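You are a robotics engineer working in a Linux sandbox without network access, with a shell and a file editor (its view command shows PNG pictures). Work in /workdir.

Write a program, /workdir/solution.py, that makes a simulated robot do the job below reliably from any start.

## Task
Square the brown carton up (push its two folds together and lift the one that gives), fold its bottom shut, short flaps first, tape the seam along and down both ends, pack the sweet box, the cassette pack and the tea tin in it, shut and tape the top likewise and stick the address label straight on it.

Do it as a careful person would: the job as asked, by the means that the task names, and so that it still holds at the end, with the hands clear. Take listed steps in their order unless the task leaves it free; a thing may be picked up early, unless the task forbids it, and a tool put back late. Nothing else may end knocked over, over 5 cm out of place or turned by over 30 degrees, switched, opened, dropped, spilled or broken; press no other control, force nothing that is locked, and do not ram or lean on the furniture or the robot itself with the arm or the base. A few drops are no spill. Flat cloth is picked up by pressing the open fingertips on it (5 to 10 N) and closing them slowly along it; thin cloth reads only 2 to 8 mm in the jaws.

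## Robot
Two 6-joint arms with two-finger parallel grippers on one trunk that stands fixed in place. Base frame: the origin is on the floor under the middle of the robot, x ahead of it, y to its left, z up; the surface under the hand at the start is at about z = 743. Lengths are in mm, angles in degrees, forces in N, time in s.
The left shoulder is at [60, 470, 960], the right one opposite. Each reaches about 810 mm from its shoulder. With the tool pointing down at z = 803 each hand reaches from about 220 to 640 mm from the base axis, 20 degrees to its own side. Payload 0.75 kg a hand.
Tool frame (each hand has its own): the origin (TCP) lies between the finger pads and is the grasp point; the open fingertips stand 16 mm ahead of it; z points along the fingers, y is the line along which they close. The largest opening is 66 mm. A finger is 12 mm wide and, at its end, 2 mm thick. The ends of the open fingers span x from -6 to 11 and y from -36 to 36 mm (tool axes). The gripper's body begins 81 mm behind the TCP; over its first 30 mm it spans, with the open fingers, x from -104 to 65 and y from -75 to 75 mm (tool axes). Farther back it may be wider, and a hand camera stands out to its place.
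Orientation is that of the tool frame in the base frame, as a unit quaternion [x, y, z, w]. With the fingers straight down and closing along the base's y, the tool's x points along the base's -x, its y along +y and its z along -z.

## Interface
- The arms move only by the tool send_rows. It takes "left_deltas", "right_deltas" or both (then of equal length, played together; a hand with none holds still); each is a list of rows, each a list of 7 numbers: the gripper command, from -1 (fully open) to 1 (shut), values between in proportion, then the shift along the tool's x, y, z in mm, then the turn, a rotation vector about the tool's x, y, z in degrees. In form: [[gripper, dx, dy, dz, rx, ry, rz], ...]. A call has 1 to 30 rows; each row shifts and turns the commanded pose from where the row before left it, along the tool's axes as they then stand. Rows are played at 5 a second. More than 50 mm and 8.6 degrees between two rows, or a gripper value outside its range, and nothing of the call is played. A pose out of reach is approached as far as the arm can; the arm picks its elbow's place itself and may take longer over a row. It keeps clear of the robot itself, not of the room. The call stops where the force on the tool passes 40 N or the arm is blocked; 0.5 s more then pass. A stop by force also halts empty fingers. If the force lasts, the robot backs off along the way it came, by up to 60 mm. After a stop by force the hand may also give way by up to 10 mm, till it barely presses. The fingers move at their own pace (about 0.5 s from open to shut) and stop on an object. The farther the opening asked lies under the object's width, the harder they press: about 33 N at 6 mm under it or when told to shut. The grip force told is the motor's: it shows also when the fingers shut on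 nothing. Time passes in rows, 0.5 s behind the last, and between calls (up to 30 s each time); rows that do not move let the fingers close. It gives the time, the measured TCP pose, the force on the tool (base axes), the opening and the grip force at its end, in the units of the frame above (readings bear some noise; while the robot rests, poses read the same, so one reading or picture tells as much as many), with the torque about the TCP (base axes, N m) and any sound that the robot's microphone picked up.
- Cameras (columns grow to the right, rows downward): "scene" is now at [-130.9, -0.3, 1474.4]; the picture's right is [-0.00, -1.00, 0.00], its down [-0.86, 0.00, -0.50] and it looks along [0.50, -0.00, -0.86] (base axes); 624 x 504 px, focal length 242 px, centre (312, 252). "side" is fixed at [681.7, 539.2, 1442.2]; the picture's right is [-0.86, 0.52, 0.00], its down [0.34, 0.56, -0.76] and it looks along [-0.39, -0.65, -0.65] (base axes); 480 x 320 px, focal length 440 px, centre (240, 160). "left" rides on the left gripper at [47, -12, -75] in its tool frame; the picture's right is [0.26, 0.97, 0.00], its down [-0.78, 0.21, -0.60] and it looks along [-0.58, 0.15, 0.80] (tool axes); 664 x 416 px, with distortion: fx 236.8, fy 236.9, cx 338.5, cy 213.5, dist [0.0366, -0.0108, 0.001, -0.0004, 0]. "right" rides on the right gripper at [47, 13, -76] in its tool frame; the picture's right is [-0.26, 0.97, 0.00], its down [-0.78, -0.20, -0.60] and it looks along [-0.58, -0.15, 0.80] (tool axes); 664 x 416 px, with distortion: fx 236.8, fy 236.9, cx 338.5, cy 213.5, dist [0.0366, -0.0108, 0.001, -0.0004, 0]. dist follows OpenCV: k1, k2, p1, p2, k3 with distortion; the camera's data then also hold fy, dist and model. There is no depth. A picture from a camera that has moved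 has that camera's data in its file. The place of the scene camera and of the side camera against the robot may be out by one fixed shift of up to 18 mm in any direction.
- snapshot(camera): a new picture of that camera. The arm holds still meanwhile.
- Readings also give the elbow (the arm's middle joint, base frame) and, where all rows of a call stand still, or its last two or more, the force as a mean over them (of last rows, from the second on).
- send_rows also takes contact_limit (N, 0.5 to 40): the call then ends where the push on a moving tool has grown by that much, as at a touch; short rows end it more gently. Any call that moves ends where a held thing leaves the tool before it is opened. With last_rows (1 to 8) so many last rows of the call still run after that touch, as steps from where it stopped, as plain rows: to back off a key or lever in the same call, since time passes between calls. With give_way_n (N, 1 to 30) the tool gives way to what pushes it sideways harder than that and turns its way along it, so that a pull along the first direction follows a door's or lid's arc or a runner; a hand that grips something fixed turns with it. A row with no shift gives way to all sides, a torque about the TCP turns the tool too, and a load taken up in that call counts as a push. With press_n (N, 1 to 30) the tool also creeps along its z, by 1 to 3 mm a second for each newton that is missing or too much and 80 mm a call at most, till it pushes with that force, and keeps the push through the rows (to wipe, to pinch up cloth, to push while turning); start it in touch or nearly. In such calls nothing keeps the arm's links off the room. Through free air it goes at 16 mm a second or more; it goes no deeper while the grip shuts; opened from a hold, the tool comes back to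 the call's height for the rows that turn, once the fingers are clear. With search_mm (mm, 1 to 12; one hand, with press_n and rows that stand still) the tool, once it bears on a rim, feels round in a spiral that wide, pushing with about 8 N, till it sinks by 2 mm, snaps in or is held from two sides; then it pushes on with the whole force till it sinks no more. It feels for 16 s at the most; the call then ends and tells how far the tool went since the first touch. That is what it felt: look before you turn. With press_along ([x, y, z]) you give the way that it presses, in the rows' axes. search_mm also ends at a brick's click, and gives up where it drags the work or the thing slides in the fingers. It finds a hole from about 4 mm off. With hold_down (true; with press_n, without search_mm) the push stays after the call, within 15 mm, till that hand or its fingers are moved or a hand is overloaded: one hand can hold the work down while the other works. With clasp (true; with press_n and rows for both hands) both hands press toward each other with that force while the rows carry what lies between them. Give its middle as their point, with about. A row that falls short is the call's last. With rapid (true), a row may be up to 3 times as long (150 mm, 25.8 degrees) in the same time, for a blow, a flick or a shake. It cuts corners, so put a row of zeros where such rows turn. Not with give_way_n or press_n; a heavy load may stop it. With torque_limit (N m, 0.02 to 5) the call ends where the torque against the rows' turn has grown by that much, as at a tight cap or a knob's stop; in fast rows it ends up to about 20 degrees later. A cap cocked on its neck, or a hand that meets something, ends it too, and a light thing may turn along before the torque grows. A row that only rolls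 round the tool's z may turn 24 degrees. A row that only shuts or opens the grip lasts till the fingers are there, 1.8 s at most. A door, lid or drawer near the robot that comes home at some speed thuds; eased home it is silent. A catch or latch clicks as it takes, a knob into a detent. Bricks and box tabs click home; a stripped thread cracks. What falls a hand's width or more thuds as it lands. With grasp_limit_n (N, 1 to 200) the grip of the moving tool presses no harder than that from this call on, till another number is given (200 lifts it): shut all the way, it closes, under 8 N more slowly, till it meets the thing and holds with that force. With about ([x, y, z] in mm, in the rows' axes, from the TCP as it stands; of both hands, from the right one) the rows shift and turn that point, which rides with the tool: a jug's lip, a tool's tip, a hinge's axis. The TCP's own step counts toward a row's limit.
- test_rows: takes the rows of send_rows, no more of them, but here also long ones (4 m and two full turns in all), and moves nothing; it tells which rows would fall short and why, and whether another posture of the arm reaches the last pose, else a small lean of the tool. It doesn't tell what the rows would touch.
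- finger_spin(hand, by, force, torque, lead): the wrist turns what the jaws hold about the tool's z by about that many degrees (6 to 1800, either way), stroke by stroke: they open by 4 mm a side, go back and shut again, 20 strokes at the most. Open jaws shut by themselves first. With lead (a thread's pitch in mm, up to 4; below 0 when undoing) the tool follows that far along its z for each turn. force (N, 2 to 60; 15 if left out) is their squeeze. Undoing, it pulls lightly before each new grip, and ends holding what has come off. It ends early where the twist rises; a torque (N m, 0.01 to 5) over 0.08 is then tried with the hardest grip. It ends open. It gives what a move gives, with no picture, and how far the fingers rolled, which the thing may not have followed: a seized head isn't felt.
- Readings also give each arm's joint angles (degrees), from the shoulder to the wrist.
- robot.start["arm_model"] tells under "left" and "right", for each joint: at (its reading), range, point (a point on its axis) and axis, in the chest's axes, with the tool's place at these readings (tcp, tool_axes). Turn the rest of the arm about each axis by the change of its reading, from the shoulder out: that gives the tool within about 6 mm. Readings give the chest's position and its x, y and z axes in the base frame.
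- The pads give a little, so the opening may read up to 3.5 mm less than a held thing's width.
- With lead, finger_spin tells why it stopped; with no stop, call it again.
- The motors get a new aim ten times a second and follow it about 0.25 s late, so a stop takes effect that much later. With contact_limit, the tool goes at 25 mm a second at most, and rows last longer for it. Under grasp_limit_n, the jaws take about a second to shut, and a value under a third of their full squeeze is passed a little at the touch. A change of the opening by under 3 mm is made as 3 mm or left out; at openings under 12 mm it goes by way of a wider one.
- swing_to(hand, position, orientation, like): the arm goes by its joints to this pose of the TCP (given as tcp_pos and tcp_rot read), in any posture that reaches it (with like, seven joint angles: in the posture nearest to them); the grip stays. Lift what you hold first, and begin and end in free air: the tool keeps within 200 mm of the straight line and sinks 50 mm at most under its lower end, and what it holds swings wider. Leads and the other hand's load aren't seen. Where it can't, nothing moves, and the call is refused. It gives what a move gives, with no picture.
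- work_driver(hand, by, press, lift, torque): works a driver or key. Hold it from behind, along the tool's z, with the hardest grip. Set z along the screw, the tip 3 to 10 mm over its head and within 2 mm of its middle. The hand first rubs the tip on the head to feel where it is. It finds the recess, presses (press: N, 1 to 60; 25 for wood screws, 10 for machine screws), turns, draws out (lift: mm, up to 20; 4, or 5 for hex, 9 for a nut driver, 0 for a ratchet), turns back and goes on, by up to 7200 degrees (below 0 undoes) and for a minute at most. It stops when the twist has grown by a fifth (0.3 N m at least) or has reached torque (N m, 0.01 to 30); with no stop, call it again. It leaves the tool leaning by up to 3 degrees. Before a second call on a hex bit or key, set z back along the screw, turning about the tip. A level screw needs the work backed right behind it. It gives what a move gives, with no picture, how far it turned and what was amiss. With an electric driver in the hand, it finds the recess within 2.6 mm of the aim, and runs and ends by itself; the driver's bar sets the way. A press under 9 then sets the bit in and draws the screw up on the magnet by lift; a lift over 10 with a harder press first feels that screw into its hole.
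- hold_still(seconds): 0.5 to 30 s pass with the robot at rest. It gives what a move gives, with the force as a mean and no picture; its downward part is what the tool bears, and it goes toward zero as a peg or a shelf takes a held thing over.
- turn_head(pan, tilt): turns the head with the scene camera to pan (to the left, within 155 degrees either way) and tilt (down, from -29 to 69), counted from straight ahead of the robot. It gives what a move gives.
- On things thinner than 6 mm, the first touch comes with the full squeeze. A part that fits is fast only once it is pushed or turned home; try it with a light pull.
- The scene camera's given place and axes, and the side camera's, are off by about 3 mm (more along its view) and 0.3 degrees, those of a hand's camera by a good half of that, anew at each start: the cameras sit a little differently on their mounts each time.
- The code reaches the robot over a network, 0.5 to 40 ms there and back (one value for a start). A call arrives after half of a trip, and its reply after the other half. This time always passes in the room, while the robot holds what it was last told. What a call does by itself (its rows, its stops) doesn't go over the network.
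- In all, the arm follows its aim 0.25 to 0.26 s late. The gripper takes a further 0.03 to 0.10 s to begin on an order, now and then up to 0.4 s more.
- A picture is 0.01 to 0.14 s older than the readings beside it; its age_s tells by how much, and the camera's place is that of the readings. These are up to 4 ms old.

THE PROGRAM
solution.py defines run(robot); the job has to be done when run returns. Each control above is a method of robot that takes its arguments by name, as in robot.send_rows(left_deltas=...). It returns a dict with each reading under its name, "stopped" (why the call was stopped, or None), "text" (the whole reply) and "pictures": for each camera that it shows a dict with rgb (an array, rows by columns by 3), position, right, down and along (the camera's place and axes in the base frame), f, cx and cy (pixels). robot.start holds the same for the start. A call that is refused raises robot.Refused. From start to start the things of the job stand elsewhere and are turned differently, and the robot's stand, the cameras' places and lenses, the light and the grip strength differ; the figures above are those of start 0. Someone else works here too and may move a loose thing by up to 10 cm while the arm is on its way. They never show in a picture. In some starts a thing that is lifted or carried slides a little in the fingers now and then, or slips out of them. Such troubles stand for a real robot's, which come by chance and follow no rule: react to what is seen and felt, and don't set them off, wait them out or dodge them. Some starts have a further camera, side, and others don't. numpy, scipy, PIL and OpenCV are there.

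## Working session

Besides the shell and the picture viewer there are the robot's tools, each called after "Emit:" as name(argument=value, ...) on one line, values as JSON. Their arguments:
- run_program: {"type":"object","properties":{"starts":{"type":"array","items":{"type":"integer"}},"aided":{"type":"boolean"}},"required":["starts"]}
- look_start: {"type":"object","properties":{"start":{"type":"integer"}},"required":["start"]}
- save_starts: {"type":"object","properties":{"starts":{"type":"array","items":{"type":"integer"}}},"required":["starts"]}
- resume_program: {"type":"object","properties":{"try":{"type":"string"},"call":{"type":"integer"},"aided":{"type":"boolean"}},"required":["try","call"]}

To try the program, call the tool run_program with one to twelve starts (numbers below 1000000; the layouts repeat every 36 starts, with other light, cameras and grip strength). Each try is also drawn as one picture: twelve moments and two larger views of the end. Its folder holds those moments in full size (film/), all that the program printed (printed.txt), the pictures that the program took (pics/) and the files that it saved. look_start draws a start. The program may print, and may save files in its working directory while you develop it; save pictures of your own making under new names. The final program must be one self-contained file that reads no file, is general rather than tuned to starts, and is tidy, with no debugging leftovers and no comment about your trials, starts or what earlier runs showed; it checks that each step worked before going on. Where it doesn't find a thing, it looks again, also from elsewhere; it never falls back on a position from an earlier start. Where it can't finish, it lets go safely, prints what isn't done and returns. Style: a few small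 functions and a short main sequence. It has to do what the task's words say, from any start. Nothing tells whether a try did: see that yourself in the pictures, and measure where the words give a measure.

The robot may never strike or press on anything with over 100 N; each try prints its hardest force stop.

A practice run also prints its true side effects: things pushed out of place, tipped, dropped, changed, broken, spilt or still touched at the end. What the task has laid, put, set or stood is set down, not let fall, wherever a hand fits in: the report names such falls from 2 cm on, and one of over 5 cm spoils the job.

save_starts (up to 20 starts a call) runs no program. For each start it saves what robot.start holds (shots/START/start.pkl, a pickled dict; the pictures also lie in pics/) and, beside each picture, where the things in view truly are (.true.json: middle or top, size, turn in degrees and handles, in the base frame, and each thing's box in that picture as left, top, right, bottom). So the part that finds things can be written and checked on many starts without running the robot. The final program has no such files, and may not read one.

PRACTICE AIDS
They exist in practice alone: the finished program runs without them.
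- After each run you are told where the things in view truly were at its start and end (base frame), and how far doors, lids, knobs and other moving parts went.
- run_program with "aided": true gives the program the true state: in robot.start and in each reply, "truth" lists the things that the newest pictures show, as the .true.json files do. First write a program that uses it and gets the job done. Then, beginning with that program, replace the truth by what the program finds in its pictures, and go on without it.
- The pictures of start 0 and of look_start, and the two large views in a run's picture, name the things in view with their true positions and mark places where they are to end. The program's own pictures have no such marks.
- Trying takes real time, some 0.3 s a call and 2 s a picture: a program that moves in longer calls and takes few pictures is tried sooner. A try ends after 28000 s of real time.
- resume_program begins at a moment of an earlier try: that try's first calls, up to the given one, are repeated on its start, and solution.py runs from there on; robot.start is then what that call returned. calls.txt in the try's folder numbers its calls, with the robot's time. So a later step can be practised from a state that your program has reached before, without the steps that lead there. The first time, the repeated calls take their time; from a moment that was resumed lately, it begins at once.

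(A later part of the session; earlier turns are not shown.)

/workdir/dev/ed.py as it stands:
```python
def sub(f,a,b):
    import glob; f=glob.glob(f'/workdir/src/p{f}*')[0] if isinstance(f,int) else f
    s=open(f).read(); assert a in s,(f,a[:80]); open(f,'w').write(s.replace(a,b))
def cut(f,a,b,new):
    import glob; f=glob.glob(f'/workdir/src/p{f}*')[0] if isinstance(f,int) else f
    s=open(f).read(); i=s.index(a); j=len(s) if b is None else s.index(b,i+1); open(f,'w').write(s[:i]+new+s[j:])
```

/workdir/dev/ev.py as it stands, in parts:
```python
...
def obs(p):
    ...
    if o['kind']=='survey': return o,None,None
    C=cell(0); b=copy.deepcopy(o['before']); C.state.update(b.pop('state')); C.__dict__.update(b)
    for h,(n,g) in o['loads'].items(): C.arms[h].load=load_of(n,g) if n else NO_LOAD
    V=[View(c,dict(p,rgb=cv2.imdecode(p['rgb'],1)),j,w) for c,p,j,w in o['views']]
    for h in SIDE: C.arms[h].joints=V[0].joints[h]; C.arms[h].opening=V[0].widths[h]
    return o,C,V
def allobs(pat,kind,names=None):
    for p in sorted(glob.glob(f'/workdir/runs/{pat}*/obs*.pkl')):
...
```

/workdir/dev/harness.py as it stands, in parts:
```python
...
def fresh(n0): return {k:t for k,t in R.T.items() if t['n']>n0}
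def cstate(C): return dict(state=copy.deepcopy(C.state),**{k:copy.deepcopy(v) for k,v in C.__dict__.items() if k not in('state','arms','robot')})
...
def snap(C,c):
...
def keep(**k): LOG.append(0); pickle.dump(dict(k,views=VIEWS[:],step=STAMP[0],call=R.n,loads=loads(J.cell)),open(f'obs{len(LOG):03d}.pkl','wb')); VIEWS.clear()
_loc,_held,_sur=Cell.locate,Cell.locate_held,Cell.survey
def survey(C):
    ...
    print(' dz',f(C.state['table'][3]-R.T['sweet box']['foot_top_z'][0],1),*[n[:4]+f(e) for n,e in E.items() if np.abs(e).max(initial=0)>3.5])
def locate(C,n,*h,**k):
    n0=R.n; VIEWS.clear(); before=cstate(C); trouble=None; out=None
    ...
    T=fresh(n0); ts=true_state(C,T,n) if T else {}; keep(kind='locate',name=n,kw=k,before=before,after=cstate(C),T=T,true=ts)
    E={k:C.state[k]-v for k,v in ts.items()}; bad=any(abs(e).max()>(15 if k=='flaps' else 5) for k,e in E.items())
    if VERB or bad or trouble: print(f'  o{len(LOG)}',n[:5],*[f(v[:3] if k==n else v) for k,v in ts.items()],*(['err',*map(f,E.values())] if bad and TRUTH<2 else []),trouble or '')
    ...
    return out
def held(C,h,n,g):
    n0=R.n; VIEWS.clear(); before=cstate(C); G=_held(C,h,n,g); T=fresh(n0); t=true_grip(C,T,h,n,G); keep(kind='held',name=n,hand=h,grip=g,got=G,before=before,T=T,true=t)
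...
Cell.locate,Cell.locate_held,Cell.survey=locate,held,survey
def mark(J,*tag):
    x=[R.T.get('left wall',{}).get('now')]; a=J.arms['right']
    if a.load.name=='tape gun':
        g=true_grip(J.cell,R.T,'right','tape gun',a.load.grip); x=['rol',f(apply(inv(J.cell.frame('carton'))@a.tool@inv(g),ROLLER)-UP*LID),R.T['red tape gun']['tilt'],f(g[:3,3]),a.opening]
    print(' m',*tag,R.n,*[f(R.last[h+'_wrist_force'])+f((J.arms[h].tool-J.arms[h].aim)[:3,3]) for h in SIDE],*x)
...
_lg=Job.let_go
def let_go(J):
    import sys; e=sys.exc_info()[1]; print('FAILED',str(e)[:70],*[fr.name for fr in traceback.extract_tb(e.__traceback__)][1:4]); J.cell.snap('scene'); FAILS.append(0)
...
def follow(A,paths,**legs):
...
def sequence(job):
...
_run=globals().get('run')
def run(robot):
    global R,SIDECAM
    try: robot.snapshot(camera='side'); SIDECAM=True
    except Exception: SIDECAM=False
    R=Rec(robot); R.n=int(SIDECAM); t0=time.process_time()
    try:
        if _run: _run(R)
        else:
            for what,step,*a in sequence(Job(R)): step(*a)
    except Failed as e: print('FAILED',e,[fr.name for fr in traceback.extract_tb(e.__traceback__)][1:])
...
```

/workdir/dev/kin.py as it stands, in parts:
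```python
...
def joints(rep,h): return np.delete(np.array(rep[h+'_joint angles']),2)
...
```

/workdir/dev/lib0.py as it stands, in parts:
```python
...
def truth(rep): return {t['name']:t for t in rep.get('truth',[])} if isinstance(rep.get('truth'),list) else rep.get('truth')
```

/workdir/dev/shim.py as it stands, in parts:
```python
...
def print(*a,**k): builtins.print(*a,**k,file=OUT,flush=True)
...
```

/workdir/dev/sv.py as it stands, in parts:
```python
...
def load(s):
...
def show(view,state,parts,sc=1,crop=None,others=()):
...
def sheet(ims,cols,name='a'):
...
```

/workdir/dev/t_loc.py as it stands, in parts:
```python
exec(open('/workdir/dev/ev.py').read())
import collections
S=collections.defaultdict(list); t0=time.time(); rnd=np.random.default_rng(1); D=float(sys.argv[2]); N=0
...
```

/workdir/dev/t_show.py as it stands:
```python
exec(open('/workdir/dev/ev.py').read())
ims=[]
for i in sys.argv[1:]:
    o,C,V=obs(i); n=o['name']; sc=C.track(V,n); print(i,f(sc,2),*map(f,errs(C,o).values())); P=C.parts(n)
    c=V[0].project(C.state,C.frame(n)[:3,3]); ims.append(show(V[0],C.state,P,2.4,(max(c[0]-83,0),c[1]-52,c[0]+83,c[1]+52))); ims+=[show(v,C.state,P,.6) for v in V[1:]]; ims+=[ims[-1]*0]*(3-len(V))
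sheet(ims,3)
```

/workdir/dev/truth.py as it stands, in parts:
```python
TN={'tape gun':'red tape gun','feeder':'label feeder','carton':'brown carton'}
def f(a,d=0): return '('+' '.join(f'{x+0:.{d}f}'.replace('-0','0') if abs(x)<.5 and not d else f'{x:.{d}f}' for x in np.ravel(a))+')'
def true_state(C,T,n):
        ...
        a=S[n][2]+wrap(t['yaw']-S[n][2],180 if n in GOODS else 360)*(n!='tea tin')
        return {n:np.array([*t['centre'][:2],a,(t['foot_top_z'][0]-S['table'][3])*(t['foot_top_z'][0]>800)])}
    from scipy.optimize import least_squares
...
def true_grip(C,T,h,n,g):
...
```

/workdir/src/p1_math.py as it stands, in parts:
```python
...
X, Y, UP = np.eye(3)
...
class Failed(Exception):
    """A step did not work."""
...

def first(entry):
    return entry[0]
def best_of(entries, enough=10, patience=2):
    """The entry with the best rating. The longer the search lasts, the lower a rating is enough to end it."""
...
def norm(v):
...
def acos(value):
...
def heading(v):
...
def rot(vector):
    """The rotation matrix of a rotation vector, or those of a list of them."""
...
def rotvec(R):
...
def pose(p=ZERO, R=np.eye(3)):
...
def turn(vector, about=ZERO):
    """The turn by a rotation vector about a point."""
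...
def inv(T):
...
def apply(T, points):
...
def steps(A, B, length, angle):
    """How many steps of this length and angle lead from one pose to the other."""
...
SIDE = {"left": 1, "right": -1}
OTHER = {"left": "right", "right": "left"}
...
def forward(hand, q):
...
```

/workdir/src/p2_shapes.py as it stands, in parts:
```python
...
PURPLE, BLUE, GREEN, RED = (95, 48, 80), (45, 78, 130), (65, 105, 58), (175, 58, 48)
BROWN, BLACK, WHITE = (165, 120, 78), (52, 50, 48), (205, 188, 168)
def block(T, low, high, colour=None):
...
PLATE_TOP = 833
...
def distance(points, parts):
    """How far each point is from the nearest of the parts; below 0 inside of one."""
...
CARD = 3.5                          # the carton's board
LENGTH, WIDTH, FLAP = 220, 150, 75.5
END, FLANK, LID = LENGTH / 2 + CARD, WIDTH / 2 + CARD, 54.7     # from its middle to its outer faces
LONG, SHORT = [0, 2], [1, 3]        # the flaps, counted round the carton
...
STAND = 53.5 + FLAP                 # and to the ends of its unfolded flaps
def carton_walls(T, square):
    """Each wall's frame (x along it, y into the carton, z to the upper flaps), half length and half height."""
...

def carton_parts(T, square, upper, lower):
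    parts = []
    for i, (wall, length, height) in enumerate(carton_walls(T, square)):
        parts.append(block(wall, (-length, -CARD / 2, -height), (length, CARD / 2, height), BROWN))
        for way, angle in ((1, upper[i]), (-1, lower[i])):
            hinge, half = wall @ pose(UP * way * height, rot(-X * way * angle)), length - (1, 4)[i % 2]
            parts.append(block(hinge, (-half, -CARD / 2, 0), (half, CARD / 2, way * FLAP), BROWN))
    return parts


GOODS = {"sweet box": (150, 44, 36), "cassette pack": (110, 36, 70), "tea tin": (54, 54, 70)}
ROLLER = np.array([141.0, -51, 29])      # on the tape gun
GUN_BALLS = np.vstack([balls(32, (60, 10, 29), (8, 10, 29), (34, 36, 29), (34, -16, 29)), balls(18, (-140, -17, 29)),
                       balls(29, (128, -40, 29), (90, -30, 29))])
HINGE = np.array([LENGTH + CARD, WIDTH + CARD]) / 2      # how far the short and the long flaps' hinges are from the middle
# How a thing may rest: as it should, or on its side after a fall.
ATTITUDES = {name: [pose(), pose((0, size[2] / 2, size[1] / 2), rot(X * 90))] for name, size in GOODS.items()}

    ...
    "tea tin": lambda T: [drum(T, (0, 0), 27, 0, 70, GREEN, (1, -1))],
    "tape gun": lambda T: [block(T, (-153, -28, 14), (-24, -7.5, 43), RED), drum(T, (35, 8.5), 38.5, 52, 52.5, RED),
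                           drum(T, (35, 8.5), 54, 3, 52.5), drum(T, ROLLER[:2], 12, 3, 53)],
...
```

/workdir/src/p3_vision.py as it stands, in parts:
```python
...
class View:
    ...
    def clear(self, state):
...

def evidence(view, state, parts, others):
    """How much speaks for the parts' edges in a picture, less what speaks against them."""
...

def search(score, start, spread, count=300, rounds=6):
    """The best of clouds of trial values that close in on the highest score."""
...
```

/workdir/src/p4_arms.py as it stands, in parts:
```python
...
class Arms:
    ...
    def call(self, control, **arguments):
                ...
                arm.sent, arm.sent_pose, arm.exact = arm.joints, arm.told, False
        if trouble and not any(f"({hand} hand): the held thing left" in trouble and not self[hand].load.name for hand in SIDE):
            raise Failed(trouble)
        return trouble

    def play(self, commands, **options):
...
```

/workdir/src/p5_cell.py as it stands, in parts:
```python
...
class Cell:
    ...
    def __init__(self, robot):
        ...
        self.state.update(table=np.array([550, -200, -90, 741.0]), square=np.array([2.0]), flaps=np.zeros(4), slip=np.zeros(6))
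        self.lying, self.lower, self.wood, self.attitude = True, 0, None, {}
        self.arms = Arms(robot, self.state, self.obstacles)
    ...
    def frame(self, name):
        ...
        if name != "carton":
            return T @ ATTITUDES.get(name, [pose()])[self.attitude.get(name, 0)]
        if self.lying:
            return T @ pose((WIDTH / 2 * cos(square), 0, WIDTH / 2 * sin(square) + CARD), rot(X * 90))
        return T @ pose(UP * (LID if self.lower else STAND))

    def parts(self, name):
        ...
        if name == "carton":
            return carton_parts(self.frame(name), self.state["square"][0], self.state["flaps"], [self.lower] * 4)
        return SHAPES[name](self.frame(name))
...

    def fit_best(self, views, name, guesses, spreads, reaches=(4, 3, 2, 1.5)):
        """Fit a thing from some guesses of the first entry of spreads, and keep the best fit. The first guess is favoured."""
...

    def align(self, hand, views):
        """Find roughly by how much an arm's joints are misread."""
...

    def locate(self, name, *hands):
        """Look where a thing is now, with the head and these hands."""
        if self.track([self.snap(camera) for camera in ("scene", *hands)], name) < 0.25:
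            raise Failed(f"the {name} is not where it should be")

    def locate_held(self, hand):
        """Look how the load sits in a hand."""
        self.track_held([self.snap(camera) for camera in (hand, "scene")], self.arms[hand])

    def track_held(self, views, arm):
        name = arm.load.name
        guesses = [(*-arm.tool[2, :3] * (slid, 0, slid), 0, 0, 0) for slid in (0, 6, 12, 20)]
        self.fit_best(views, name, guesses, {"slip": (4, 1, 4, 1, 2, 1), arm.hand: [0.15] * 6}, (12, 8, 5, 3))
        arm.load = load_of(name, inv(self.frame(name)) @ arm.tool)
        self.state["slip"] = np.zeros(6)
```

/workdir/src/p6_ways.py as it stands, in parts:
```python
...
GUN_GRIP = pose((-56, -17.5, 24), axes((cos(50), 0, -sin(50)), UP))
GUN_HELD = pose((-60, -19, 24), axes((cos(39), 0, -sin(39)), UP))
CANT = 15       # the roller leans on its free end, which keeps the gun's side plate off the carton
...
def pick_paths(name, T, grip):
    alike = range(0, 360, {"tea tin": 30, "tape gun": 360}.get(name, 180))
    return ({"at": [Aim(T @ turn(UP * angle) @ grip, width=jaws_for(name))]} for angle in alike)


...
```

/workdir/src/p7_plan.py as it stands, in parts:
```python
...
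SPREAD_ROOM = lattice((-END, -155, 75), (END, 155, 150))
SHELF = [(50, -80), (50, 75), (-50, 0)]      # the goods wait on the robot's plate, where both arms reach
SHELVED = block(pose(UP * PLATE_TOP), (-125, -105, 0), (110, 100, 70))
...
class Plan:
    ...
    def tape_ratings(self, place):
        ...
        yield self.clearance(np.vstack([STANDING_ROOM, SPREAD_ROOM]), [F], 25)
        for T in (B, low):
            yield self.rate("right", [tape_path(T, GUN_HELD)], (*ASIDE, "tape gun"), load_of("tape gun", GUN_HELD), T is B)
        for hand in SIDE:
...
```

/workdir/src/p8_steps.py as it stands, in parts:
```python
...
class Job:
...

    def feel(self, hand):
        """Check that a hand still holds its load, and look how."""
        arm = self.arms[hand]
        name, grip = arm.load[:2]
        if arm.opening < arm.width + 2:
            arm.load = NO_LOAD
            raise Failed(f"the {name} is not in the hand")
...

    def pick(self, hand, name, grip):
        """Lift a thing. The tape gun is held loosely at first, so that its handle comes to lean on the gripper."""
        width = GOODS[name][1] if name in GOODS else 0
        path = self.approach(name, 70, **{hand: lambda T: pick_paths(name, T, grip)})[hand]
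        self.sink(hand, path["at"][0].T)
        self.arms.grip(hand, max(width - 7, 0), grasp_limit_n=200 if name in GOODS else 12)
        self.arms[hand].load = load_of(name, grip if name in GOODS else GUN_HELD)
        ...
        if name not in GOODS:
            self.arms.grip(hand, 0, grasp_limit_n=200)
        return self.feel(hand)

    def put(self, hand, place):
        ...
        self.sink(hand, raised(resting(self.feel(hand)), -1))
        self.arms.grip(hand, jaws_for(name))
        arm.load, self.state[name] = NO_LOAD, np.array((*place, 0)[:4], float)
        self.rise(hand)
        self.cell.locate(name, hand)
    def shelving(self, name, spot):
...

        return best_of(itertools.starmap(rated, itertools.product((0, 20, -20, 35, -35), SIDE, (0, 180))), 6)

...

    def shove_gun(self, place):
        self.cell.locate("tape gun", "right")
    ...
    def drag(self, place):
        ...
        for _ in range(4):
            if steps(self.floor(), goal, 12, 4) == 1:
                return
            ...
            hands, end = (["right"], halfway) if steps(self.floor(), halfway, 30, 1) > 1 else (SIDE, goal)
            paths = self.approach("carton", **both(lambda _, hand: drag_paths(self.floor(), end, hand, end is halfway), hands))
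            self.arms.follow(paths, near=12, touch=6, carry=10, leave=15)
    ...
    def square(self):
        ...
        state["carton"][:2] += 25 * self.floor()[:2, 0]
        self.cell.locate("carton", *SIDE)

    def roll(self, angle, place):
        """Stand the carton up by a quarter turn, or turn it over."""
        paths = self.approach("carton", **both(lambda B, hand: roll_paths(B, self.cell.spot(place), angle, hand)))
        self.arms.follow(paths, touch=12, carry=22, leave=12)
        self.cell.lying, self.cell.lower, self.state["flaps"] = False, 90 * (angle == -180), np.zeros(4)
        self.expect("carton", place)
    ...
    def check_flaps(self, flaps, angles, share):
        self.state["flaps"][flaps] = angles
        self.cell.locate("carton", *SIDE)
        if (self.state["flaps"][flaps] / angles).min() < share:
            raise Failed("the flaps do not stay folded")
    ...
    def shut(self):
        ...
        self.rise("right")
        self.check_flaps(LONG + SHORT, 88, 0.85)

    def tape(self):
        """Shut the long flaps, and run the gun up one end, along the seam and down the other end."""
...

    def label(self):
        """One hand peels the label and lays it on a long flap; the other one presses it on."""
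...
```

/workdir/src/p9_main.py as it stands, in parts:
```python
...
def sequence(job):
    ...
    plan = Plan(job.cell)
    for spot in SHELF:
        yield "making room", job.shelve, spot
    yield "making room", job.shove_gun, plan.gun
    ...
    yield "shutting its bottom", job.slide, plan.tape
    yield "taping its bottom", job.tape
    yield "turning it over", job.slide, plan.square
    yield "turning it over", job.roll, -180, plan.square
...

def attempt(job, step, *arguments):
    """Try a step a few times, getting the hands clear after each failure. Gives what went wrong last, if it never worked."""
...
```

View /workdir/v/a.png

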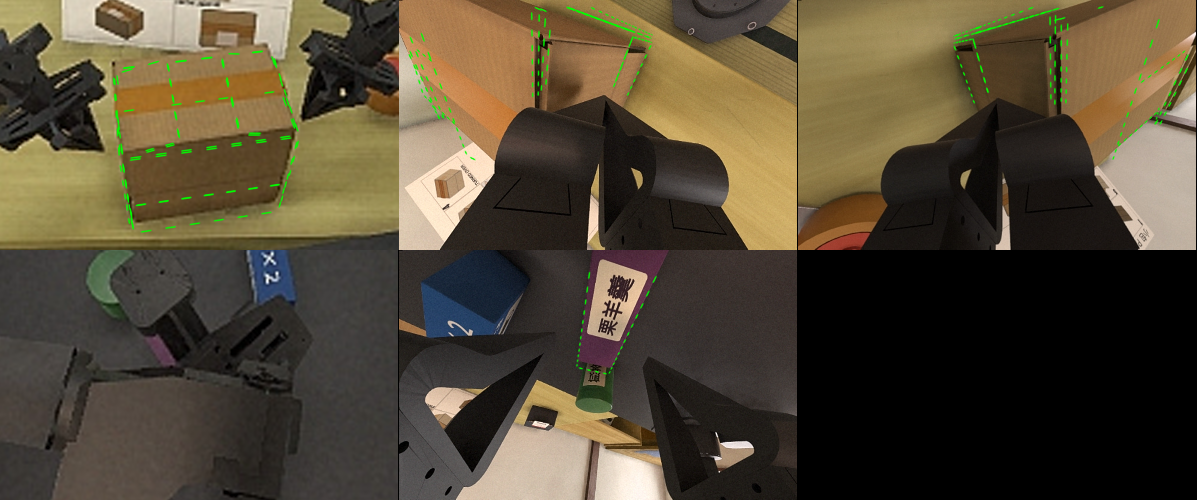

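```bash
cd /workdir && cat > /tmp/e.py <<'E'
exec(open('/workdir/dev/ed.py').read())
cut(3,"def evidence(","def search(","")
sub(1,'''def first(entry)''','''class Lost(Failed):
    """A thing is not where it should be."""

    def __init__(self, name):
        super().__init__(f"the {name} is not where it should be")
        self.name = name


def first(entry)''')
cut(2,"def carton_parts(","GOODS = ",'''def carton_parts(T, square, upper, lower):
    """The walls and flaps. upper and lower are the angles of the flaps at either end, or None where that end is taped."""
    ends = {1: upper, -1: lower}
    parts = [block(T, (-END + 3, -FLANK, way * 40), (END - 3, FLANK, way * LID), BROWN) for way in ends if ends[way] is None]
    parts = [part._replace(edges=part.edges[part.edges[..., 2].min(1) > 0]) for part in parts]
    for i, (wall, length, height) in enumerate(carton_walls(T, square)):
        parts.append(block(wall, (-length, -CARD / 2, -height), (length, CARD / 2, height), BROWN))
        for way in (way for way in ends if ends[way] is not None):
            hinge, half = wall @ pose(UP * way * height, rot(-X * way * ends[way][i])), length - (1, 4)[i % 2]
            parts.append(block(hinge, (-half, -CARD / 2, 0), (half, CARD / 2, way * FLAP), BROWN))
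    return parts


''')
sub(2,"way * 40), (END - 3","way * 47), (END - 3")
sub(2,'''ATTITUDES = {name: [pose(), pose((0, size[2] / 2, size[1] / 2), rot(X * 90))] for name, size in GOODS.items()}''','''TOPPLED = {name: pose((0, GOODS[name][2] / 2, GOODS[name][1] / 2), rot(X * 90)) for name in ("cassette pack", "tea tin")}''')
sub(2,"# How a thing may rest: as it should, or on its side after a fall.","# How the goods may come to lie after a fall.")
sub(5,'''            return T @ ATTITUDES.get(name, [pose()])[self.attitude.get(name, 0)]''','''            return T @ TOPPLED[name] if self.toppled.get(name) else T''')
sub(5,"LID if self.lower else STAND","LID if self.flipped else STAND")
sub(5,"self.lying, self.lower, self.wood, self.attitude = True, 0, None, {}","self.lying, self.flipped, self.taped, self.toppled, self.wood = True, False, False, {}, None")
sub(5,'''self.state["flaps"], [self.lower] * 4)''','''None if self.taped else self.state["flaps"],
                                None if self.flipped else np.zeros(4))''')
cut(5,"    def fit_best(","    def align(",'''    def fit_best(self, views, name, guesses, spreads, reaches=(4, 3, 2, 1.5), doubt=0):
        """Fit a thing from some guesses of the first entry of spreads, and keep the best fit. One far from the first guess is doubted."""
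        before, key, fitted = {key: self.state[key] for key in spreads}, next(iter(spreads)), []
        for guess in guesses:
            self.state.update({key: np.array(value, float) for key, value in {**before, key: guess}.items()})
            self.fit(views, [name], spreads, reaches)
            trust = 1 - doubt * min(norm(self.state[key] - guesses[0]) / 60, 1)
            fitted.append((trust * self.score(views, name)[0], {key: self.state[key] for key in spreads}))
        score, best = max(fitted, key=first)
        self.state.update(best)
        return score

    def find(self, views, name, *region):
        """Search a region of the first picture for a thing."""
        return self.fit_best(views, name, self.scan(views[:1], name, *region), {name: (20, 20, 8, 0)})

    def track(self, views, name):
        """Search round the place where a thing is expected. The arms' errors may give a little, to be right just there."""
        expected = self.state[name]
        spreads = {name: (12, 12, 5, 0), **{view.camera: [0.15] * 6 for view in views if view.camera in SIDE}}
        if name == "carton" and self.state["square"][0] > 10 and not self.taped:
            spreads.update(square=[0 if self.flipped else 4], flaps=[0 if self.lying else 6] * 4)
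        guesses = self.scan(views, name, expected[:2], (132, 132), expected[2] + np.arange(-14, 15, 7))
        return self.fit_best(views, name, [expected, *guesses[:3]], spreads, (8, 5, 3, 2), 0.15)

    def track_flaps(self, views, before):
        """Each flap is where it is expected, halfway there or where it was before."""
        for flap in np.flatnonzero(np.abs(self.state["flaps"] - before) > 25):
            flaps = self.state["flaps"]
            guesses = [flaps + share * (before - flaps) * (np.arange(4) == flap) for share in (0, 0.5, 1)]
            self.fit_best(views, "carton", guesses, {"flaps": [8] * 4}, (6, 3), 0.04)

''')
cut(5,"    def locate(","    def locate_held(",'''    def locate(self, name, *hands):
        """Look where a thing is now, with the head and these hands."""
        views, expected = [self.snap(camera) for camera in ("scene", *hands)], self.state[name]
        if self.track(views, name) < 0.25:
            self.state[name] = expected
            raise Lost(name)
        return views

    def seek(self, views, name):
        """Search the table and the robot's plate for a thing that may have fallen."""
        found, turns = [], range(0, 180, 15) if name in GOODS else self.state[name][2] + np.arange(-48, 49, 6)
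        regions = {0: ANYWHERE, PLATE_TOP - self.state["table"][3]: ((30, 0), (140, 380))}
        for toppled, height in itertools.product({False, name in TOPPLED}, regions if name in GOODS else [0]):
            self.toppled[name], self.state[name] = toppled, np.array([0, 0, 0, height])
            score = self.find(views, name, *regions[height], range(0, 360, 8) if name == "tape gun" else turns)
            found.append((score, toppled, self.state[name]))
        score, self.toppled[name], self.state[name] = max(found, key=first)
        if name in GOODS and distance(apply(self.spot(self.state[name]), UP * 5), self.parts("carton")) < 4:
            self.state[name][3] = 9
        return score

    def recover(self, name, hand):
        """Look all over for a lost thing, from more and more sides."""
        views, expected = [self.snap(camera) for camera in ("scene", hand)], self.state[name]
        for posture in SURVEY[3:7]:
            if self.seek(views, name) > 0.3:
                return
            self.state[name] = expected
            self.arms.travel(hand, posture)
            views = [self.snap(camera) for camera in (hand, "scene")]
        raise Failed(f"the {name} is not to be found")

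''')
sub(4,'''        if trouble and not any(f"({hand} hand): the held thing left" in trouble and not self[hand].load.name for hand in SIDE):
            raise Failed(trouble)
        return trouble
''','''        emptied = [hand for hand in SIDE if trouble and "the held thing left" in trouble and (hand in trouble[:35] or hand == arguments.get("hand"))]
        if trouble and not emptied:
            raise Failed(trouble)
        for hand, arm in self.arm.items():
            if arm.load.name and (hand in emptied or arm.opening < arm.width + 2):
                name, arm.load = arm.load.name, NO_LOAD
                raise Lost(name)
        return trouble
''')
sub(4,'(hand in trouble[:35] or hand == arguments.get("hand"))','(f"({hand} hand)" in trouble or hand == arguments.get("hand"))')
cut(8,"    def feel(","    def pick(",'''    def feel(self, hand):
        """Look how a hand holds its load."""
        self.cell.locate_held(hand)
        return self.arms[hand].load.grip

''')
sub(8,'''        width = GOODS[name][1] if name in GOODS else 0
''','')
sub(8,'''max(width - 7, 0), grasp_limit_n=200 if''','''GOODS[name][1] - 15 if name in GOODS else 0, grasp_limit_n=200 if''')
sub(8,'''        self.arms.grip(hand, jaws_for(name))
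        arm.load, self.state[name] = NO_LOAD, np.array((*place, 0)[:4], float)
''','''        arm.load, self.state[name], self.cell.toppled[name] = NO_LOAD, np.array((*place, 0)[:4], float), False
        self.arms.grip(hand, jaws_for(name))
''')
sub(8,'''            self.arms.grip(hand, 0, grasp_limit_n=200)
        return self.feel(hand)
''','''            self.arms.grip(hand, 0, grasp_limit_n=200)
''')
cut(8,"        return best_of(itertools.starmap(rated, itertools.product((0, 20","    def shove_gun(",'''        leans = (55, 62) if cell.toppled.get(name) else (0, 20, -20, 35, -35)
        return best_of(itertools.starmap(rated, itertools.product(leans, SIDE, (0, 180))), 6)

    def shelve(self):
        """Move one of the goods to a free spot on the plate: of those that are not there yet, the one that is easiest to get at."""
        places = {name: self.state[name][:2] for name in GOODS if name in self.state}
        waiting = [name for name, place in places.items() if norm(SHELF - place).min() > 30 or self.cell.toppled.get(name)]

        def free_spot(name):
            return max(SHELF, key=lambda spot: min([70, *[norm(places[other] - spot) for other in places if other != name]]))

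        if waiting:
            _, name, hand, grip, place = max((self.shelving(name, free_spot(name)) for name in waiting), key=first)
            self.park(OTHER[hand])
            self.pick(hand, name, grip)
            self.put(hand, place)

''')
sub(7,"SHELF = [(50, -80), (50, 75), (-50, 0)] ","SHELF = np.array([(50, -80), (50, 75), (-50, 0)]) ")
sub(7,'''        for T in (B, low):
            yield self.rate("right", [tape_path(T, GUN_HELD)],''','''        for T, turned in itertools.product((B, low), (-4, 4)):
            yield self.rate("right", [tape_path(T @ turn(UP * turned), GUN_HELD)],''')
sub(6,'''    return ({"at": [Aim(T @ turn(UP * angle) @ grip, width=jaws_for(name))]} for angle in alike)
''','''    ends = [T] if T[2, 2] > 0.5 else [T, T @ turn(Y * 180, UP * GOODS[name][2] / 2)]
    poses = (end @ turn(UP * angle) @ grip for end in ends for angle in alike)
    return ({"at": [Aim(P, width=jaws_for(name))]} for P in poses if abs(P[2, 1]) < 0.1 < -P[2, 2])
''')
sub(8,"steps(self.floor(), goal, 12, 4)","steps(self.floor(), goal, 14, 5)")
sub(8,'''            paths = self.approach("carton", **both(lambda _, hand: drag_paths(self.floor(), end, hand, end is halfway), hands))''','''            beyond = end @ turn(UP * 3 * np.sign(round(rotvec(inv(self.floor()) @ end)[2])))
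            paths = self.approach("carton", **both(lambda _, hand: drag_paths(self.floor(), beyond, hand, end is halfway), hands))''')
sub(8,'''        self.cell.locate("carton", *SIDE)

    def roll(''','''        self.cell.locate("carton", *SIDE)
        if abs(state["square"][0] - 90) > 15:
            raise Failed("the carton does not stay square")

    def roll(''')
sub(8,'''self.cell.lying, self.cell.lower, self.state["flaps"] = False, 90 * (angle == -180), np.zeros(4)''','''self.cell.lying, self.cell.flipped, self.cell.taped, self.state["flaps"] = False, angle == -180, False, np.zeros(4)''')
sub(8,'''        self.state["flaps"][flaps] = angles
        self.cell.locate("carton", *SIDE)
''','''        before = self.state["flaps"].copy()
        self.state["flaps"][flaps] = angles
        self.cell.track_flaps(self.cell.locate("carton", *SIDE), before)
''')
cut(8,"    def tape(","    def label(",'''    def bring(self, name, grip, path):
        """The right hand fetches a thing to the start of its path on the carton. Gives that path for the thing as it is held."""
        self.pick("right", name, grip)
        self.approach("carton", right=lambda B: [path(B, self.arms["right"].load.grip)])
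        return path(self.cell.frame("carton"), self.feel("right"))

    def tape(self, rest):
        """Shut the long flaps, run the gun up one end, along the seam and down the other end, and lay it down."""
        arms = self.arms
        self.shut()
        paths = {"right": self.attempt(["right"], self.bring, "tape gun", GUN_GRIP, tape_path), "left": hold_path(self.cell.frame("carton"))}
        arms.heard = ""
        arms.follow(paths, near=10, up=5, aside=12, along=7, down=4, cut=8)
        longest = max(strip.count("rip") for strip in arms.heard.split("snap"))
        self.attempt(["right"], self.lay_down, rest)
        self.rise("left")
        if longest < 7:
            raise Failed("the tape was not heard to unroll all the way")
        self.cell.taped, self.state["square"][0] = True, 90

    def lay_down(self, place):
        if not self.arms["right"].load.name:
            self.pick("right", "tape gun", GUN_GRIP)
        self.put("right", place)

    def pack(self, name):
        arms, cell = self.arms, self.cell
        if not self.packed(name):
            self.shelve()
            self.park("left")
            B, parts = cell.frame("carton"), cell.obstacles("table", "carton")
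            _, grip = best_of((arms.rate("right", pack_path(B, name, grip), parts)[0], grip) for grip in packing_grips(name))
            paths = {"right": self.bring(name, grip, lambda B, grip: pack_path(B, name, grip))}
            arms.follow(paths, lower=12)
            T, arms["right"].load = cell.frame(name), NO_LOAD
            self.state[name] = np.array([*T[:2, 3], heading(T[:3, 0]), 8])
            arms.grip("right", GOODS[name][1] + 8)
            arms.follow(paths, leave=20)
            cell.locate(name, "right")
        if not self.packed(name):
            raise Lost(name)
        del self.state[name]

    def packed(self, name):
        return (np.abs(apply(inv(self.cell.frame("carton")), self.cell.frame(name)[:3, 3]))[:2] < HINGE).all()

''')
cut(8,"    def let_go(",None,'''    def let_go(self, hands):
        """Get the hands clear and put back what they hold, as far as that goes."""
        def put_back(hand):
            if self.arms[hand].load.name:
                self.put(hand, self.state[self.arms[hand].load.name])

        for action, hand in itertools.product((self.arms.ease, self.rise, put_back, self.park), hands):
            with contextlib.suppress(Failed):
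                action(hand)

    def attempt(self, hands, step, *arguments):
        """Try a step a few times. After a failure these hands get clear, and what is lost is looked for."""
        for tries_left in (3, 2, 1, 0):
            try:
                return step(*arguments)
            except Failed as failure:
                self.let_go(hands)
                if not tries_left:
                    raise
                if isinstance(failure, Lost):
                    self.cell.recover(failure.name, "right")
''')
sub(9,'''    for spot in SHELF:
        yield "making room", job.shelve, spot''','''    for _ in GOODS:
        yield "making room", job.shelve''')
sub(9,"job.tape\n","job.tape, plan.gun\n")
cut(9,"def attempt(",None,'''def run(robot):
    job = Job(robot)
    for purpose, *step in sequence(job):
        try:
            job.attempt(SIDE, *step)
        except Failed as failure:
            print(f"Not done: {purpose}, and all that follows it ({failure}).")
            return
''')
H='/workdir/dev/harness.py'
cut(H,"def held(","Cell.locate,Cell",'''def held(C,h):
    n,g=C.arms[h].load[:2]; n0=R.n; VIEWS.clear(); before=cstate(C); _held(C,h); G=C.arms[h].load.grip; T=fresh(n0); t=true_grip(C,T,h,n,G); keep(kind='held',name=n,hand=h,grip=g,got=G,before=before,T=T,true=t)
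    p=ROLLER if n=='tape gun' else UP*20; e=apply(inv(G),p)-apply(inv(t),p); d=apply(inv(G),p)-apply(inv(g),p)
    if norm(e)>9 or norm(d)>12: print(f'  o{len(LOG)} held',n[:5],'slid',f(d),'err',f(e),end=' ')
''')
sub(H,"def let_go(J):","def let_go(J,hs):")
sub(H,"    _lg(J)","    _lg(J,hs)")
sub(H,"bad=any(abs(e).max()>(15 if k=='flaps' else 5) for k,e in E.items())","bad=any(abs(e[:2 if n=='tea tin' else 4]).max()>(20 if k=='flaps' else 12) for k,e in E.items() if not(k=='flaps' and C.taped)); mv=norm(C.state[n][:2]-before['state'][n][:2])\n    if mv>25: print(f'[o{len(LOG)} {n[:4]} moved {mv:.0f}]',end=' ')")
sub(H,"def mark(",'''_rec=Cell.recover
def recover(C,n,h):
    n0=R.n; VIEWS.clear(); before=cstate(C)
    try: _rec(C,n,h)
    finally: T=fresh(n0); t=T.get(TN.get(n,n),{}); keep(kind='seek',name=n,before=before,T=T,true={}); print(f'  o{len(LOG)} sought',n[:5],f(C.state[n]),C.toppled.get(n),*[t.get(k,'') for k in('centre','yaw','tilt')])
Cell.recover=recover
_tf=Cell.track_flaps
def tf(C,V,b):
    a=C.state['flaps'].copy(); _tf(C,V,b)
    if np.abs(a-C.state['flaps']).max()>15: print('[flaps',f(a),f(C.state['flaps']),end='] ')
Cell.track_flaps=tf
def mark(''')
sub('/workdir/dev/truth.py',"C.lower","C.flipped")
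sub('/workdir/dev/truth.py',"(t['foot_top_z'][0]-S['table'][3])*(t['foot_top_z'][0]>800)","S[n][3]")
sub('/workdir/dev/ev.py',"C.__dict__.update(b)\n","C.__dict__.update(b)\n    if 'lower' in b:\n        C.flipped=b['lower']>0; C.taped=o['step'] in(11,20,21) or o['step']==12 and not C.flipped\n        if C.taped or C.flipped: C.state['square'][0]=90\n    if o['kind']=='held': o['loads'][o['hand']]=(o['name'],o['grip'])\n")
E
python3 /tmp/e.py; cat > dev/t_held.py <<'E'
exec(open('/workdir/dev/ev.py').read())
for o,C,V in allobs(sys.argv[1],'held'):
    n=o['name']; a=C.arms[o['hand']]; t0=time.time(); C.track_held(V,a); G=a.load.grip
    p=ROLLER if n=='tape gun' else UP*20; e=apply(inv(G),p)-apply(inv(o['true']),p); d=apply(inv(o['grip']),p)-apply(inv(o['true']),p)
    if n=='tape gun': print(o['id'][4:],'gun',f(G[:3,3]),f(o['true'][:3,3]),f(acos(G[0,2])),f(G[:3,:3]@e),f(C.score(V,n),2),end=' | ')
    elif norm(e)>5.5: print(o['id'][4:],n[:4],f(d),f(e),f(rotvec(inv(o['grip'])@G)),f(C.score(V,n),2),end=' | ')
E
export OMP_NUM_THREADS=1; (timeout 560 python3 dev/t_loc.py "089_start[21]" 0 > /tmp/a.txt & timeout 560 python3 dev/t_held.py "089_start[21]" > /tmp/b.txt; wait); cat /tmp/a.txt /tmp/b.txt
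```

```text
089_16/30 10 cart (-0) (-3 -12 -2 -19) (1 1 -0 0) (0.64) (2)
089_16/61 19 cart (1) (-0 -6 0 -25) (1 2 0 0) (0.63) (2)
089_2/11 3 swee (-1 -8 3 0) (0.48) (0)
089_2/14 3 swee (10 6 0 0) (0.48) (1)
089_2/18 6 cart (0) (0 0 0 0) (0 -9 -1 0) (0.57) (2)
089_2/28 10 cart (1) (-1 -5 -2 -21) (-1 -2 -0 0) (0.57) (3)
089_2/35 11 cart (1) (0 0 0 2) (-3 -12 -4 0) (0.45) (2)
089_2/37 11 cart (1) (0 0 0 0) (-5 -3 -5 0) (0.51) (3)
089_2/60 19 cart (0) (-1 -2 -2 -24) (-1 -2 -0 0) (0.58) (2)
089_2/62 19 cart (0) (24 2 43 1) (-2 -2 0 0) (0.48) (2)
089_2/65 19 cart (0) (-1 -2 -2 -25) (0 -1 -0 0) (0.65) (2)
089_29/64 19 cart (0) (-1 -3 -1 -30) (-1 -0 -0 0) (0.63) (1)
carto 107 (2.8 0.3 0.4 2.1 1.7 0.6) (12 5 2 43 4) (0.41)
casse 9 (2.8 0.2 0.0 0.0 1.6 0.7) (5 1 0 0 3) (0.51)
feede 3 (5.5 0.3 0.0 0.0 1.3 0.8) (8 0 0 0 2) (0.74)
sweet 10 (4.7 0.4 0.0 0.0 1.8 0.6) (12 3 0 0 4) (0.46)
tape  27 (5.6 0.5 0.0 0.0 1.6 0.7) (8 2 0 0 3) (0.46)
tea t 9 (3.1 0.0 0.0 0.0 2.5 0.6) (7 0 0 0 3) (0.47)
1.5300634109612667
16/32 gun (-57 -16 20) (-54 -14 24) (39) (3 4 4) (0.57) | 16/34 gun (-52 -16 25) (-57 -21 26) (38) (-6 -10 15) (0.45) | 16/35 gun (-58 -17 28) (-55 -14 33) (34) (3 4 6) (0.57) | 16/63 gun (-59 -17 25) (-58 -14 20) (42) (0 3 -4) (0.48) | 16/65 gun (-63 -16 17) (-62 -21 18) (40) (2 -3 1) (0.47) | 16/66 gun (-60 -17 19) (-59 -14 23) (40) (1 3 5) (0.51) | 2/30 gun (-52 -19 28) (-53 -22 23) (40) (-0 -1 5) (0.53) | 2/32 gun (-44 -21 21) (-43 -15 31) (36) (1 1 10) (0.44) | 2/33 gun (-45 -15 42) (-54 -22 22) (39) (-9 -6 -11) (0.29) | 2/47 swee (-0 -4 -0) (-2 -6 4) (0 -1 0) (0.57) | 2/51 cass (-3 -4 -2) (-1 -5 4) (-0 -0 -0) (0.51) | 2/55 tea  (1 -6 3) (1 -7 3) (-0 0 0) (0.46) | 2/68 gun (-53 -19 27) (-55 -21 22) (41) (-3 -0 6) (0.54) | 2/70 gun (-52 -20 26) (-44 -15 29) (40) (9 4 13) (0.30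) | 2/71 gun (-40 -16 29) (-54 -22 22) (36) (-14 -10 -8) (0.32) | 29/7 tea  (-4 2 -6) (0 4 6) (-1 3 -0) (0.53) | 29/8 tea  (-2 -3 -8) (3 -1 5) (0 1 0) (0.37) | 29/35 gun (-56 -18 24) (-57 -21 21) (39) (-1 -1 -0) (0.49) | 29/37 gun (-64 -20 20) (-51 -16 29) (35) (12 1 8) (0.12) | 29/38 gun (-52 -18 34) (-60 -21 24) (37) (-8 -3 -8) (0.25) | 29/51 swee (-3 -2 1) (-3 -3 5) (0 -1 -0) (0.55) | 29/55 cass (-2 -3 0) (-3 -4 5) (1 -0 -0) (0.55) | 29/59 tea  (4 -2 4) (-1 -3 5) (-1 1 0) (0.46) | 29/66 gun (-52 -19 29) (-51 -21 24) (38) (1 1 -0) (0.46) | 29/68 gun (-48 -19 25) (-45 -17 30) (36) (4 3 6) (0.19) | 29/69 gun (-42 -18 32) (-53 -21 23) (37) (-11 -8 -10) (0.22) | 
```

```bash
cd /workdir && cat > /tmp/t.py <<'E'
exec(open('/workdir/dev/ev.py').read())
ims=[]
for i in ('089_29/35','089_29/37','089_2/33','089_16/34'):
    o,C,V=obs(i); C.track_held(V[:1],C.arms['right']); print(f(C.arms['right'].load.grip[:3,3]),f(C.state['right camera'],1)); ims.append(show(V[0],C.state,C.parts('tape gun'),1.1,(60,0,420,300)))
sheet(ims,4)
E
OMP_NUM_THREADS=1 timeout 500 python3 /tmp/t.py
```

```text
(-55 -18 24) (-0.0 0.4 6.2 -0.0 -0.0 -0.0)
(-64 -20 20) (-0.0 0.4 6.2 -0.0 -0.0 -0.0)
(-48 -16 47) (-0.4 -0.8 -3.3 0.1 -0.1 -0.1)
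(-48 -13 21) (0.1 0.1 3.5 -0.2 -0.1 -0.1)
```

View /workdir/v/a.png

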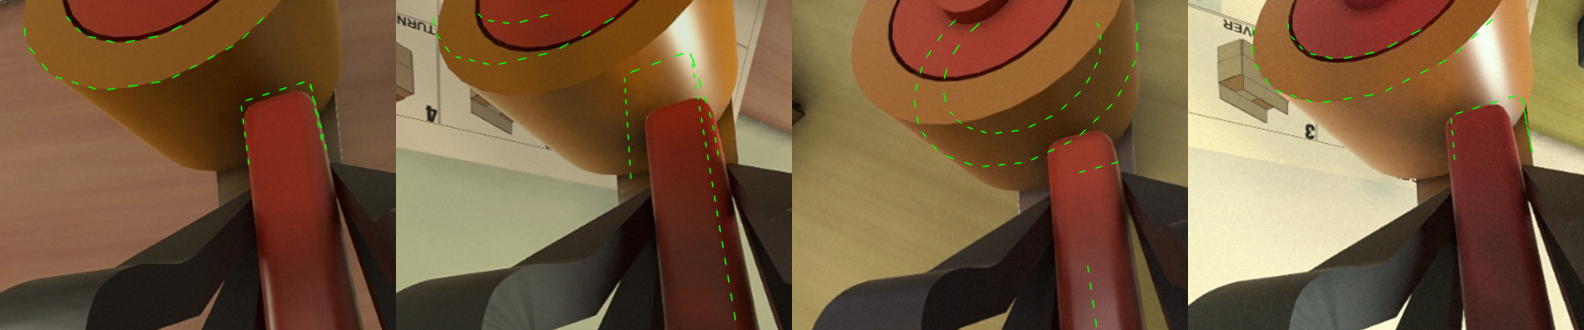

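```bash
cd /workdir && cat > /tmp/e.py <<'E'
exec(open('/workdir/dev/ed.py').read())
cut(5,"        name = arm.load.name\n        guesses","        arm.load = load_of",'''        name, slides, guesses = arm.load.name, grid(21, 21, 3)[:, [0, 2, 1]], [np.zeros(6)]
        for pitch in (-4, 0, 4):
            self.state["slip"][4] = pitch
            scores = self.score(views[:1], name, slides @ arm.tool[:3, :3].T, 1.8) * (1 - norm(slides) / 200)
            guesses.append([*slides[scores.argmax()], 0, pitch, 0])
        self.fit_best(views, name, guesses, {"slip": (3, 1, 3, 1, 1.5, 1), arm.hand: [0.15] * 6}, (12, 8, 5, 3), 0.3)
''')
sub(6,"GUN_HELD = pose((-60, -19, 24)","GUN_HELD = pose((-56, -17.5, 24)")
sub('/workdir/dev/ev.py',"(o['name'],o['grip'])","(o['name'],GUN_HELD if o['name']=='tape gun' else o['grip'])")
E
python3 /tmp/e.py; export OMP_NUM_THREADS=1; timeout 560 python3 dev/t_held.py "089_start[21]"
```

```text
16/32 gun (-57 -16 20) (-54 -14 24) (39) (3 4 3) (0.57) | 16/34 gun (-56 -17 26) (-57 -21 26) (34) (-1 -3 1) (0.56) | 16/35 gun (-57 -17 27) (-55 -14 33) (34) (2 4 6) (0.57) | 16/46 swee (3 1 -3) (-10 0 6) (-0 -2 0) (0.46) | 16/63 gun (-60 -17 15) (-58 -14 20) (40) (2 4 1) (0.55) | 16/65 gun (-59 -17 17) (-62 -21 18) (39) (-3 -4 -3) (0.48) | 16/66 gun (-61 -16 17) (-59 -14 23) (38) (2 5 -0) (0.55) | 2/30 gun (-48 -18 24) (-53 -22 23) (38) (-5 -1 2) (0.59) | 2/32 gun (-45 -18 21) (-43 -15 31) (36) (2 4 9) (0.44) | 2/33 gun (-50 -18 25) (-54 -22 22) (38) (-4 -3 1) (0.61) | 2/47 swee (-0 -4 -0) (-5 -6 4) (-0 -1 0) (0.57) | 2/55 tea  (1 -6 3) (1 -7 3) (-0 1 0) (0.47) | 2/68 gun (-48 -18 23) (-55 -21 22) (38) (-7 -1 3) (0.58) | 2/70 gun (-45 -18 19) (-44 -15 29) (36) (2 3 8) (0.40) | 2/71 gun (-50 -19 25) (-54 -22 22) (38) (-4 -0 3) (0.59) | 29/7 tea  (-4 2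 -6) (4 3 4) (-0 1 0) (0.62) | 29/35 gun (-53 -18 22) (-57 -21 21) (37) (-3 -2 -5) (0.47) | 29/37 gun (-57 -18 27) (-51 -16 29) (38) (6 3 9) (0.26) | 29/38 gun (-57 -18 26) (-60 -21 24) (36) (-3 -3 -4) (0.44) | 29/51 swee (-3 -2 1) (-3 -3 5) (0 -1 -0) (0.55) | 29/59 tea  (4 -2 4) (-1 -3 5) (-1 1 0) (0.46) | 29/66 gun (-49 -18 26) (-51 -21 24) (36) (-2 -0 -3) (0.49) | 29/68 gun (-48 -18 25) (-45 -17 30) (35) (4 3 5) (0.19) | 29/69 gun (-50 -18 25) (-53 -21 23) (36) (-3 -2 -5) (0.44) | 
```

```bash
cd /workdir && cat > /tmp/t.py <<'E'
exec(open('/workdir/dev/ev.py').read())
for i in ('089_29/35','089_29/37','089_29/68','089_29/55','089_2/33','089_2/32','089_16/34'):
    o,C,V=obs(i); v=V[0]; q=v.joints['right']; print(i,f(q),f((inv(forward('right',q))@v.told)[:3,3],1),f(C.state['right'],1),v.picture.get('age_s'))
ims=[]
for i in ('089_29/35','089_29/37','089_29/68','089_2/32'):
    o,C,V=obs(i); C.track_held(V,C.arms['right']); ims.append(show(V[0],C.state,C.parts('tape gun'),1.1,(60,0,420,230)))
sheet(ims,4)
E
OMP_NUM_THREADS=1 timeout 500 python3 /tmp/t.py
```

```text
089_29/35 (-53 1 147 92 32 48) (47.5 12.1 -76.4) (0.5 0.5 -0.3 -2.3 1.4 -4.1) 0.04
089_29/37 (33 10 76 -10 54 4) (48.2 12.4 -76.0) (0.5 0.5 -0.3 -2.3 1.4 -4.1) 0.021
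089_29/68 (32 12 88 -10 41 4) (47.8 11.9 -76.5) (0.5 0.5 -0.3 -2.3 1.4 -4.1) 0.045
089_29/55 (46 24 75 2 80 84) (47.8 11.9 -76.5) (0.5 0.5 -0.3 -2.3 1.4 -4.1) 0.04
089_2/33 (-28 8 143 -88 -34 -136) (47.5 12.2 -76.3) (-0.9 0.4 -0.2 -0.0 2.0 -1.3) 0.087
089_2/32 (35 12 73 -13 56 2) (47.8 12.3 -76.9) (-0.9 0.4 -0.2 -0.0 2.0 -1.3) 0.086
089_16/34 (34 9 79 -15 54 3) (48.1 11.8 -76.1) (-0.2 -0.2 -0.2 1.6 -0.1 -1.2) 0.037
```

View /workdir/v/a.png

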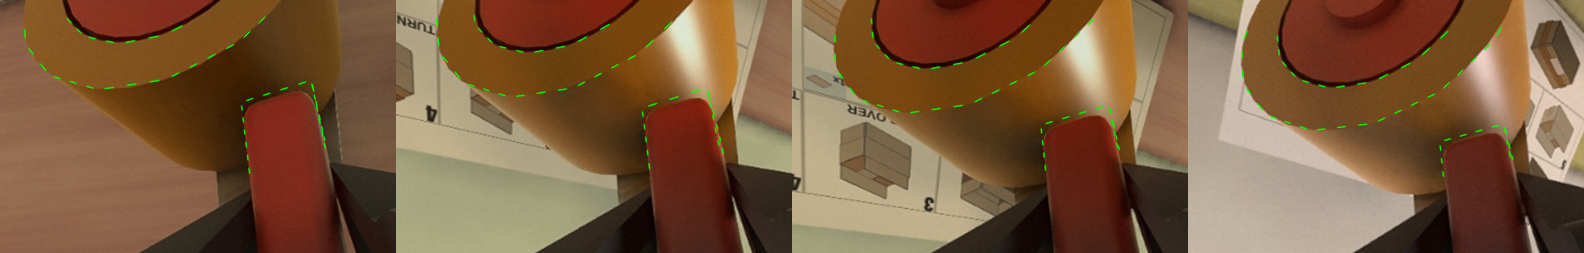

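```bash
cd /workdir && cat > /tmp/e.py <<'E'
exec(open('/workdir/dev/ed.py').read())
sub(2,"block(T, (-153, -28, 14), (-24, -7.5, 43), RED)","block(T, (-153, -27.3, 14), (-25.5, -8, 42), RED)")
sub(5,"flaps=[0 if self.lying else 6] * 4)","flaps=[0 if self.lying else 6, 0] * 2)")
sub(8,"self.check_flaps(LONG + SHORT, 88, 0.85)","self.check_flaps(LONG, 88, 0.85)")
sub('/workdir/dev/harness.py',"x=['rol',f(apply(inv(J.cell.frame('carton'))@","C=J.cell; B=C.spot(true_state(C,fresh(R.n-1),'carton')['carton'])@inv(J.floor())@C.frame('carton'); x=['rol',f(apply(inv(B)@")
E
python3 /tmp/e.py; OMP_NUM_THREADS=1 timeout 100 python3 dev/t_show.py 089_2/37 089_2/35
```

```text
089_2/37 (0.51) (1) (0 0 0 0) (-5 -3 -5 0)
089_2/35 (0.45) (1) (0 0 0 2) (-3 -12 -4 0)
```

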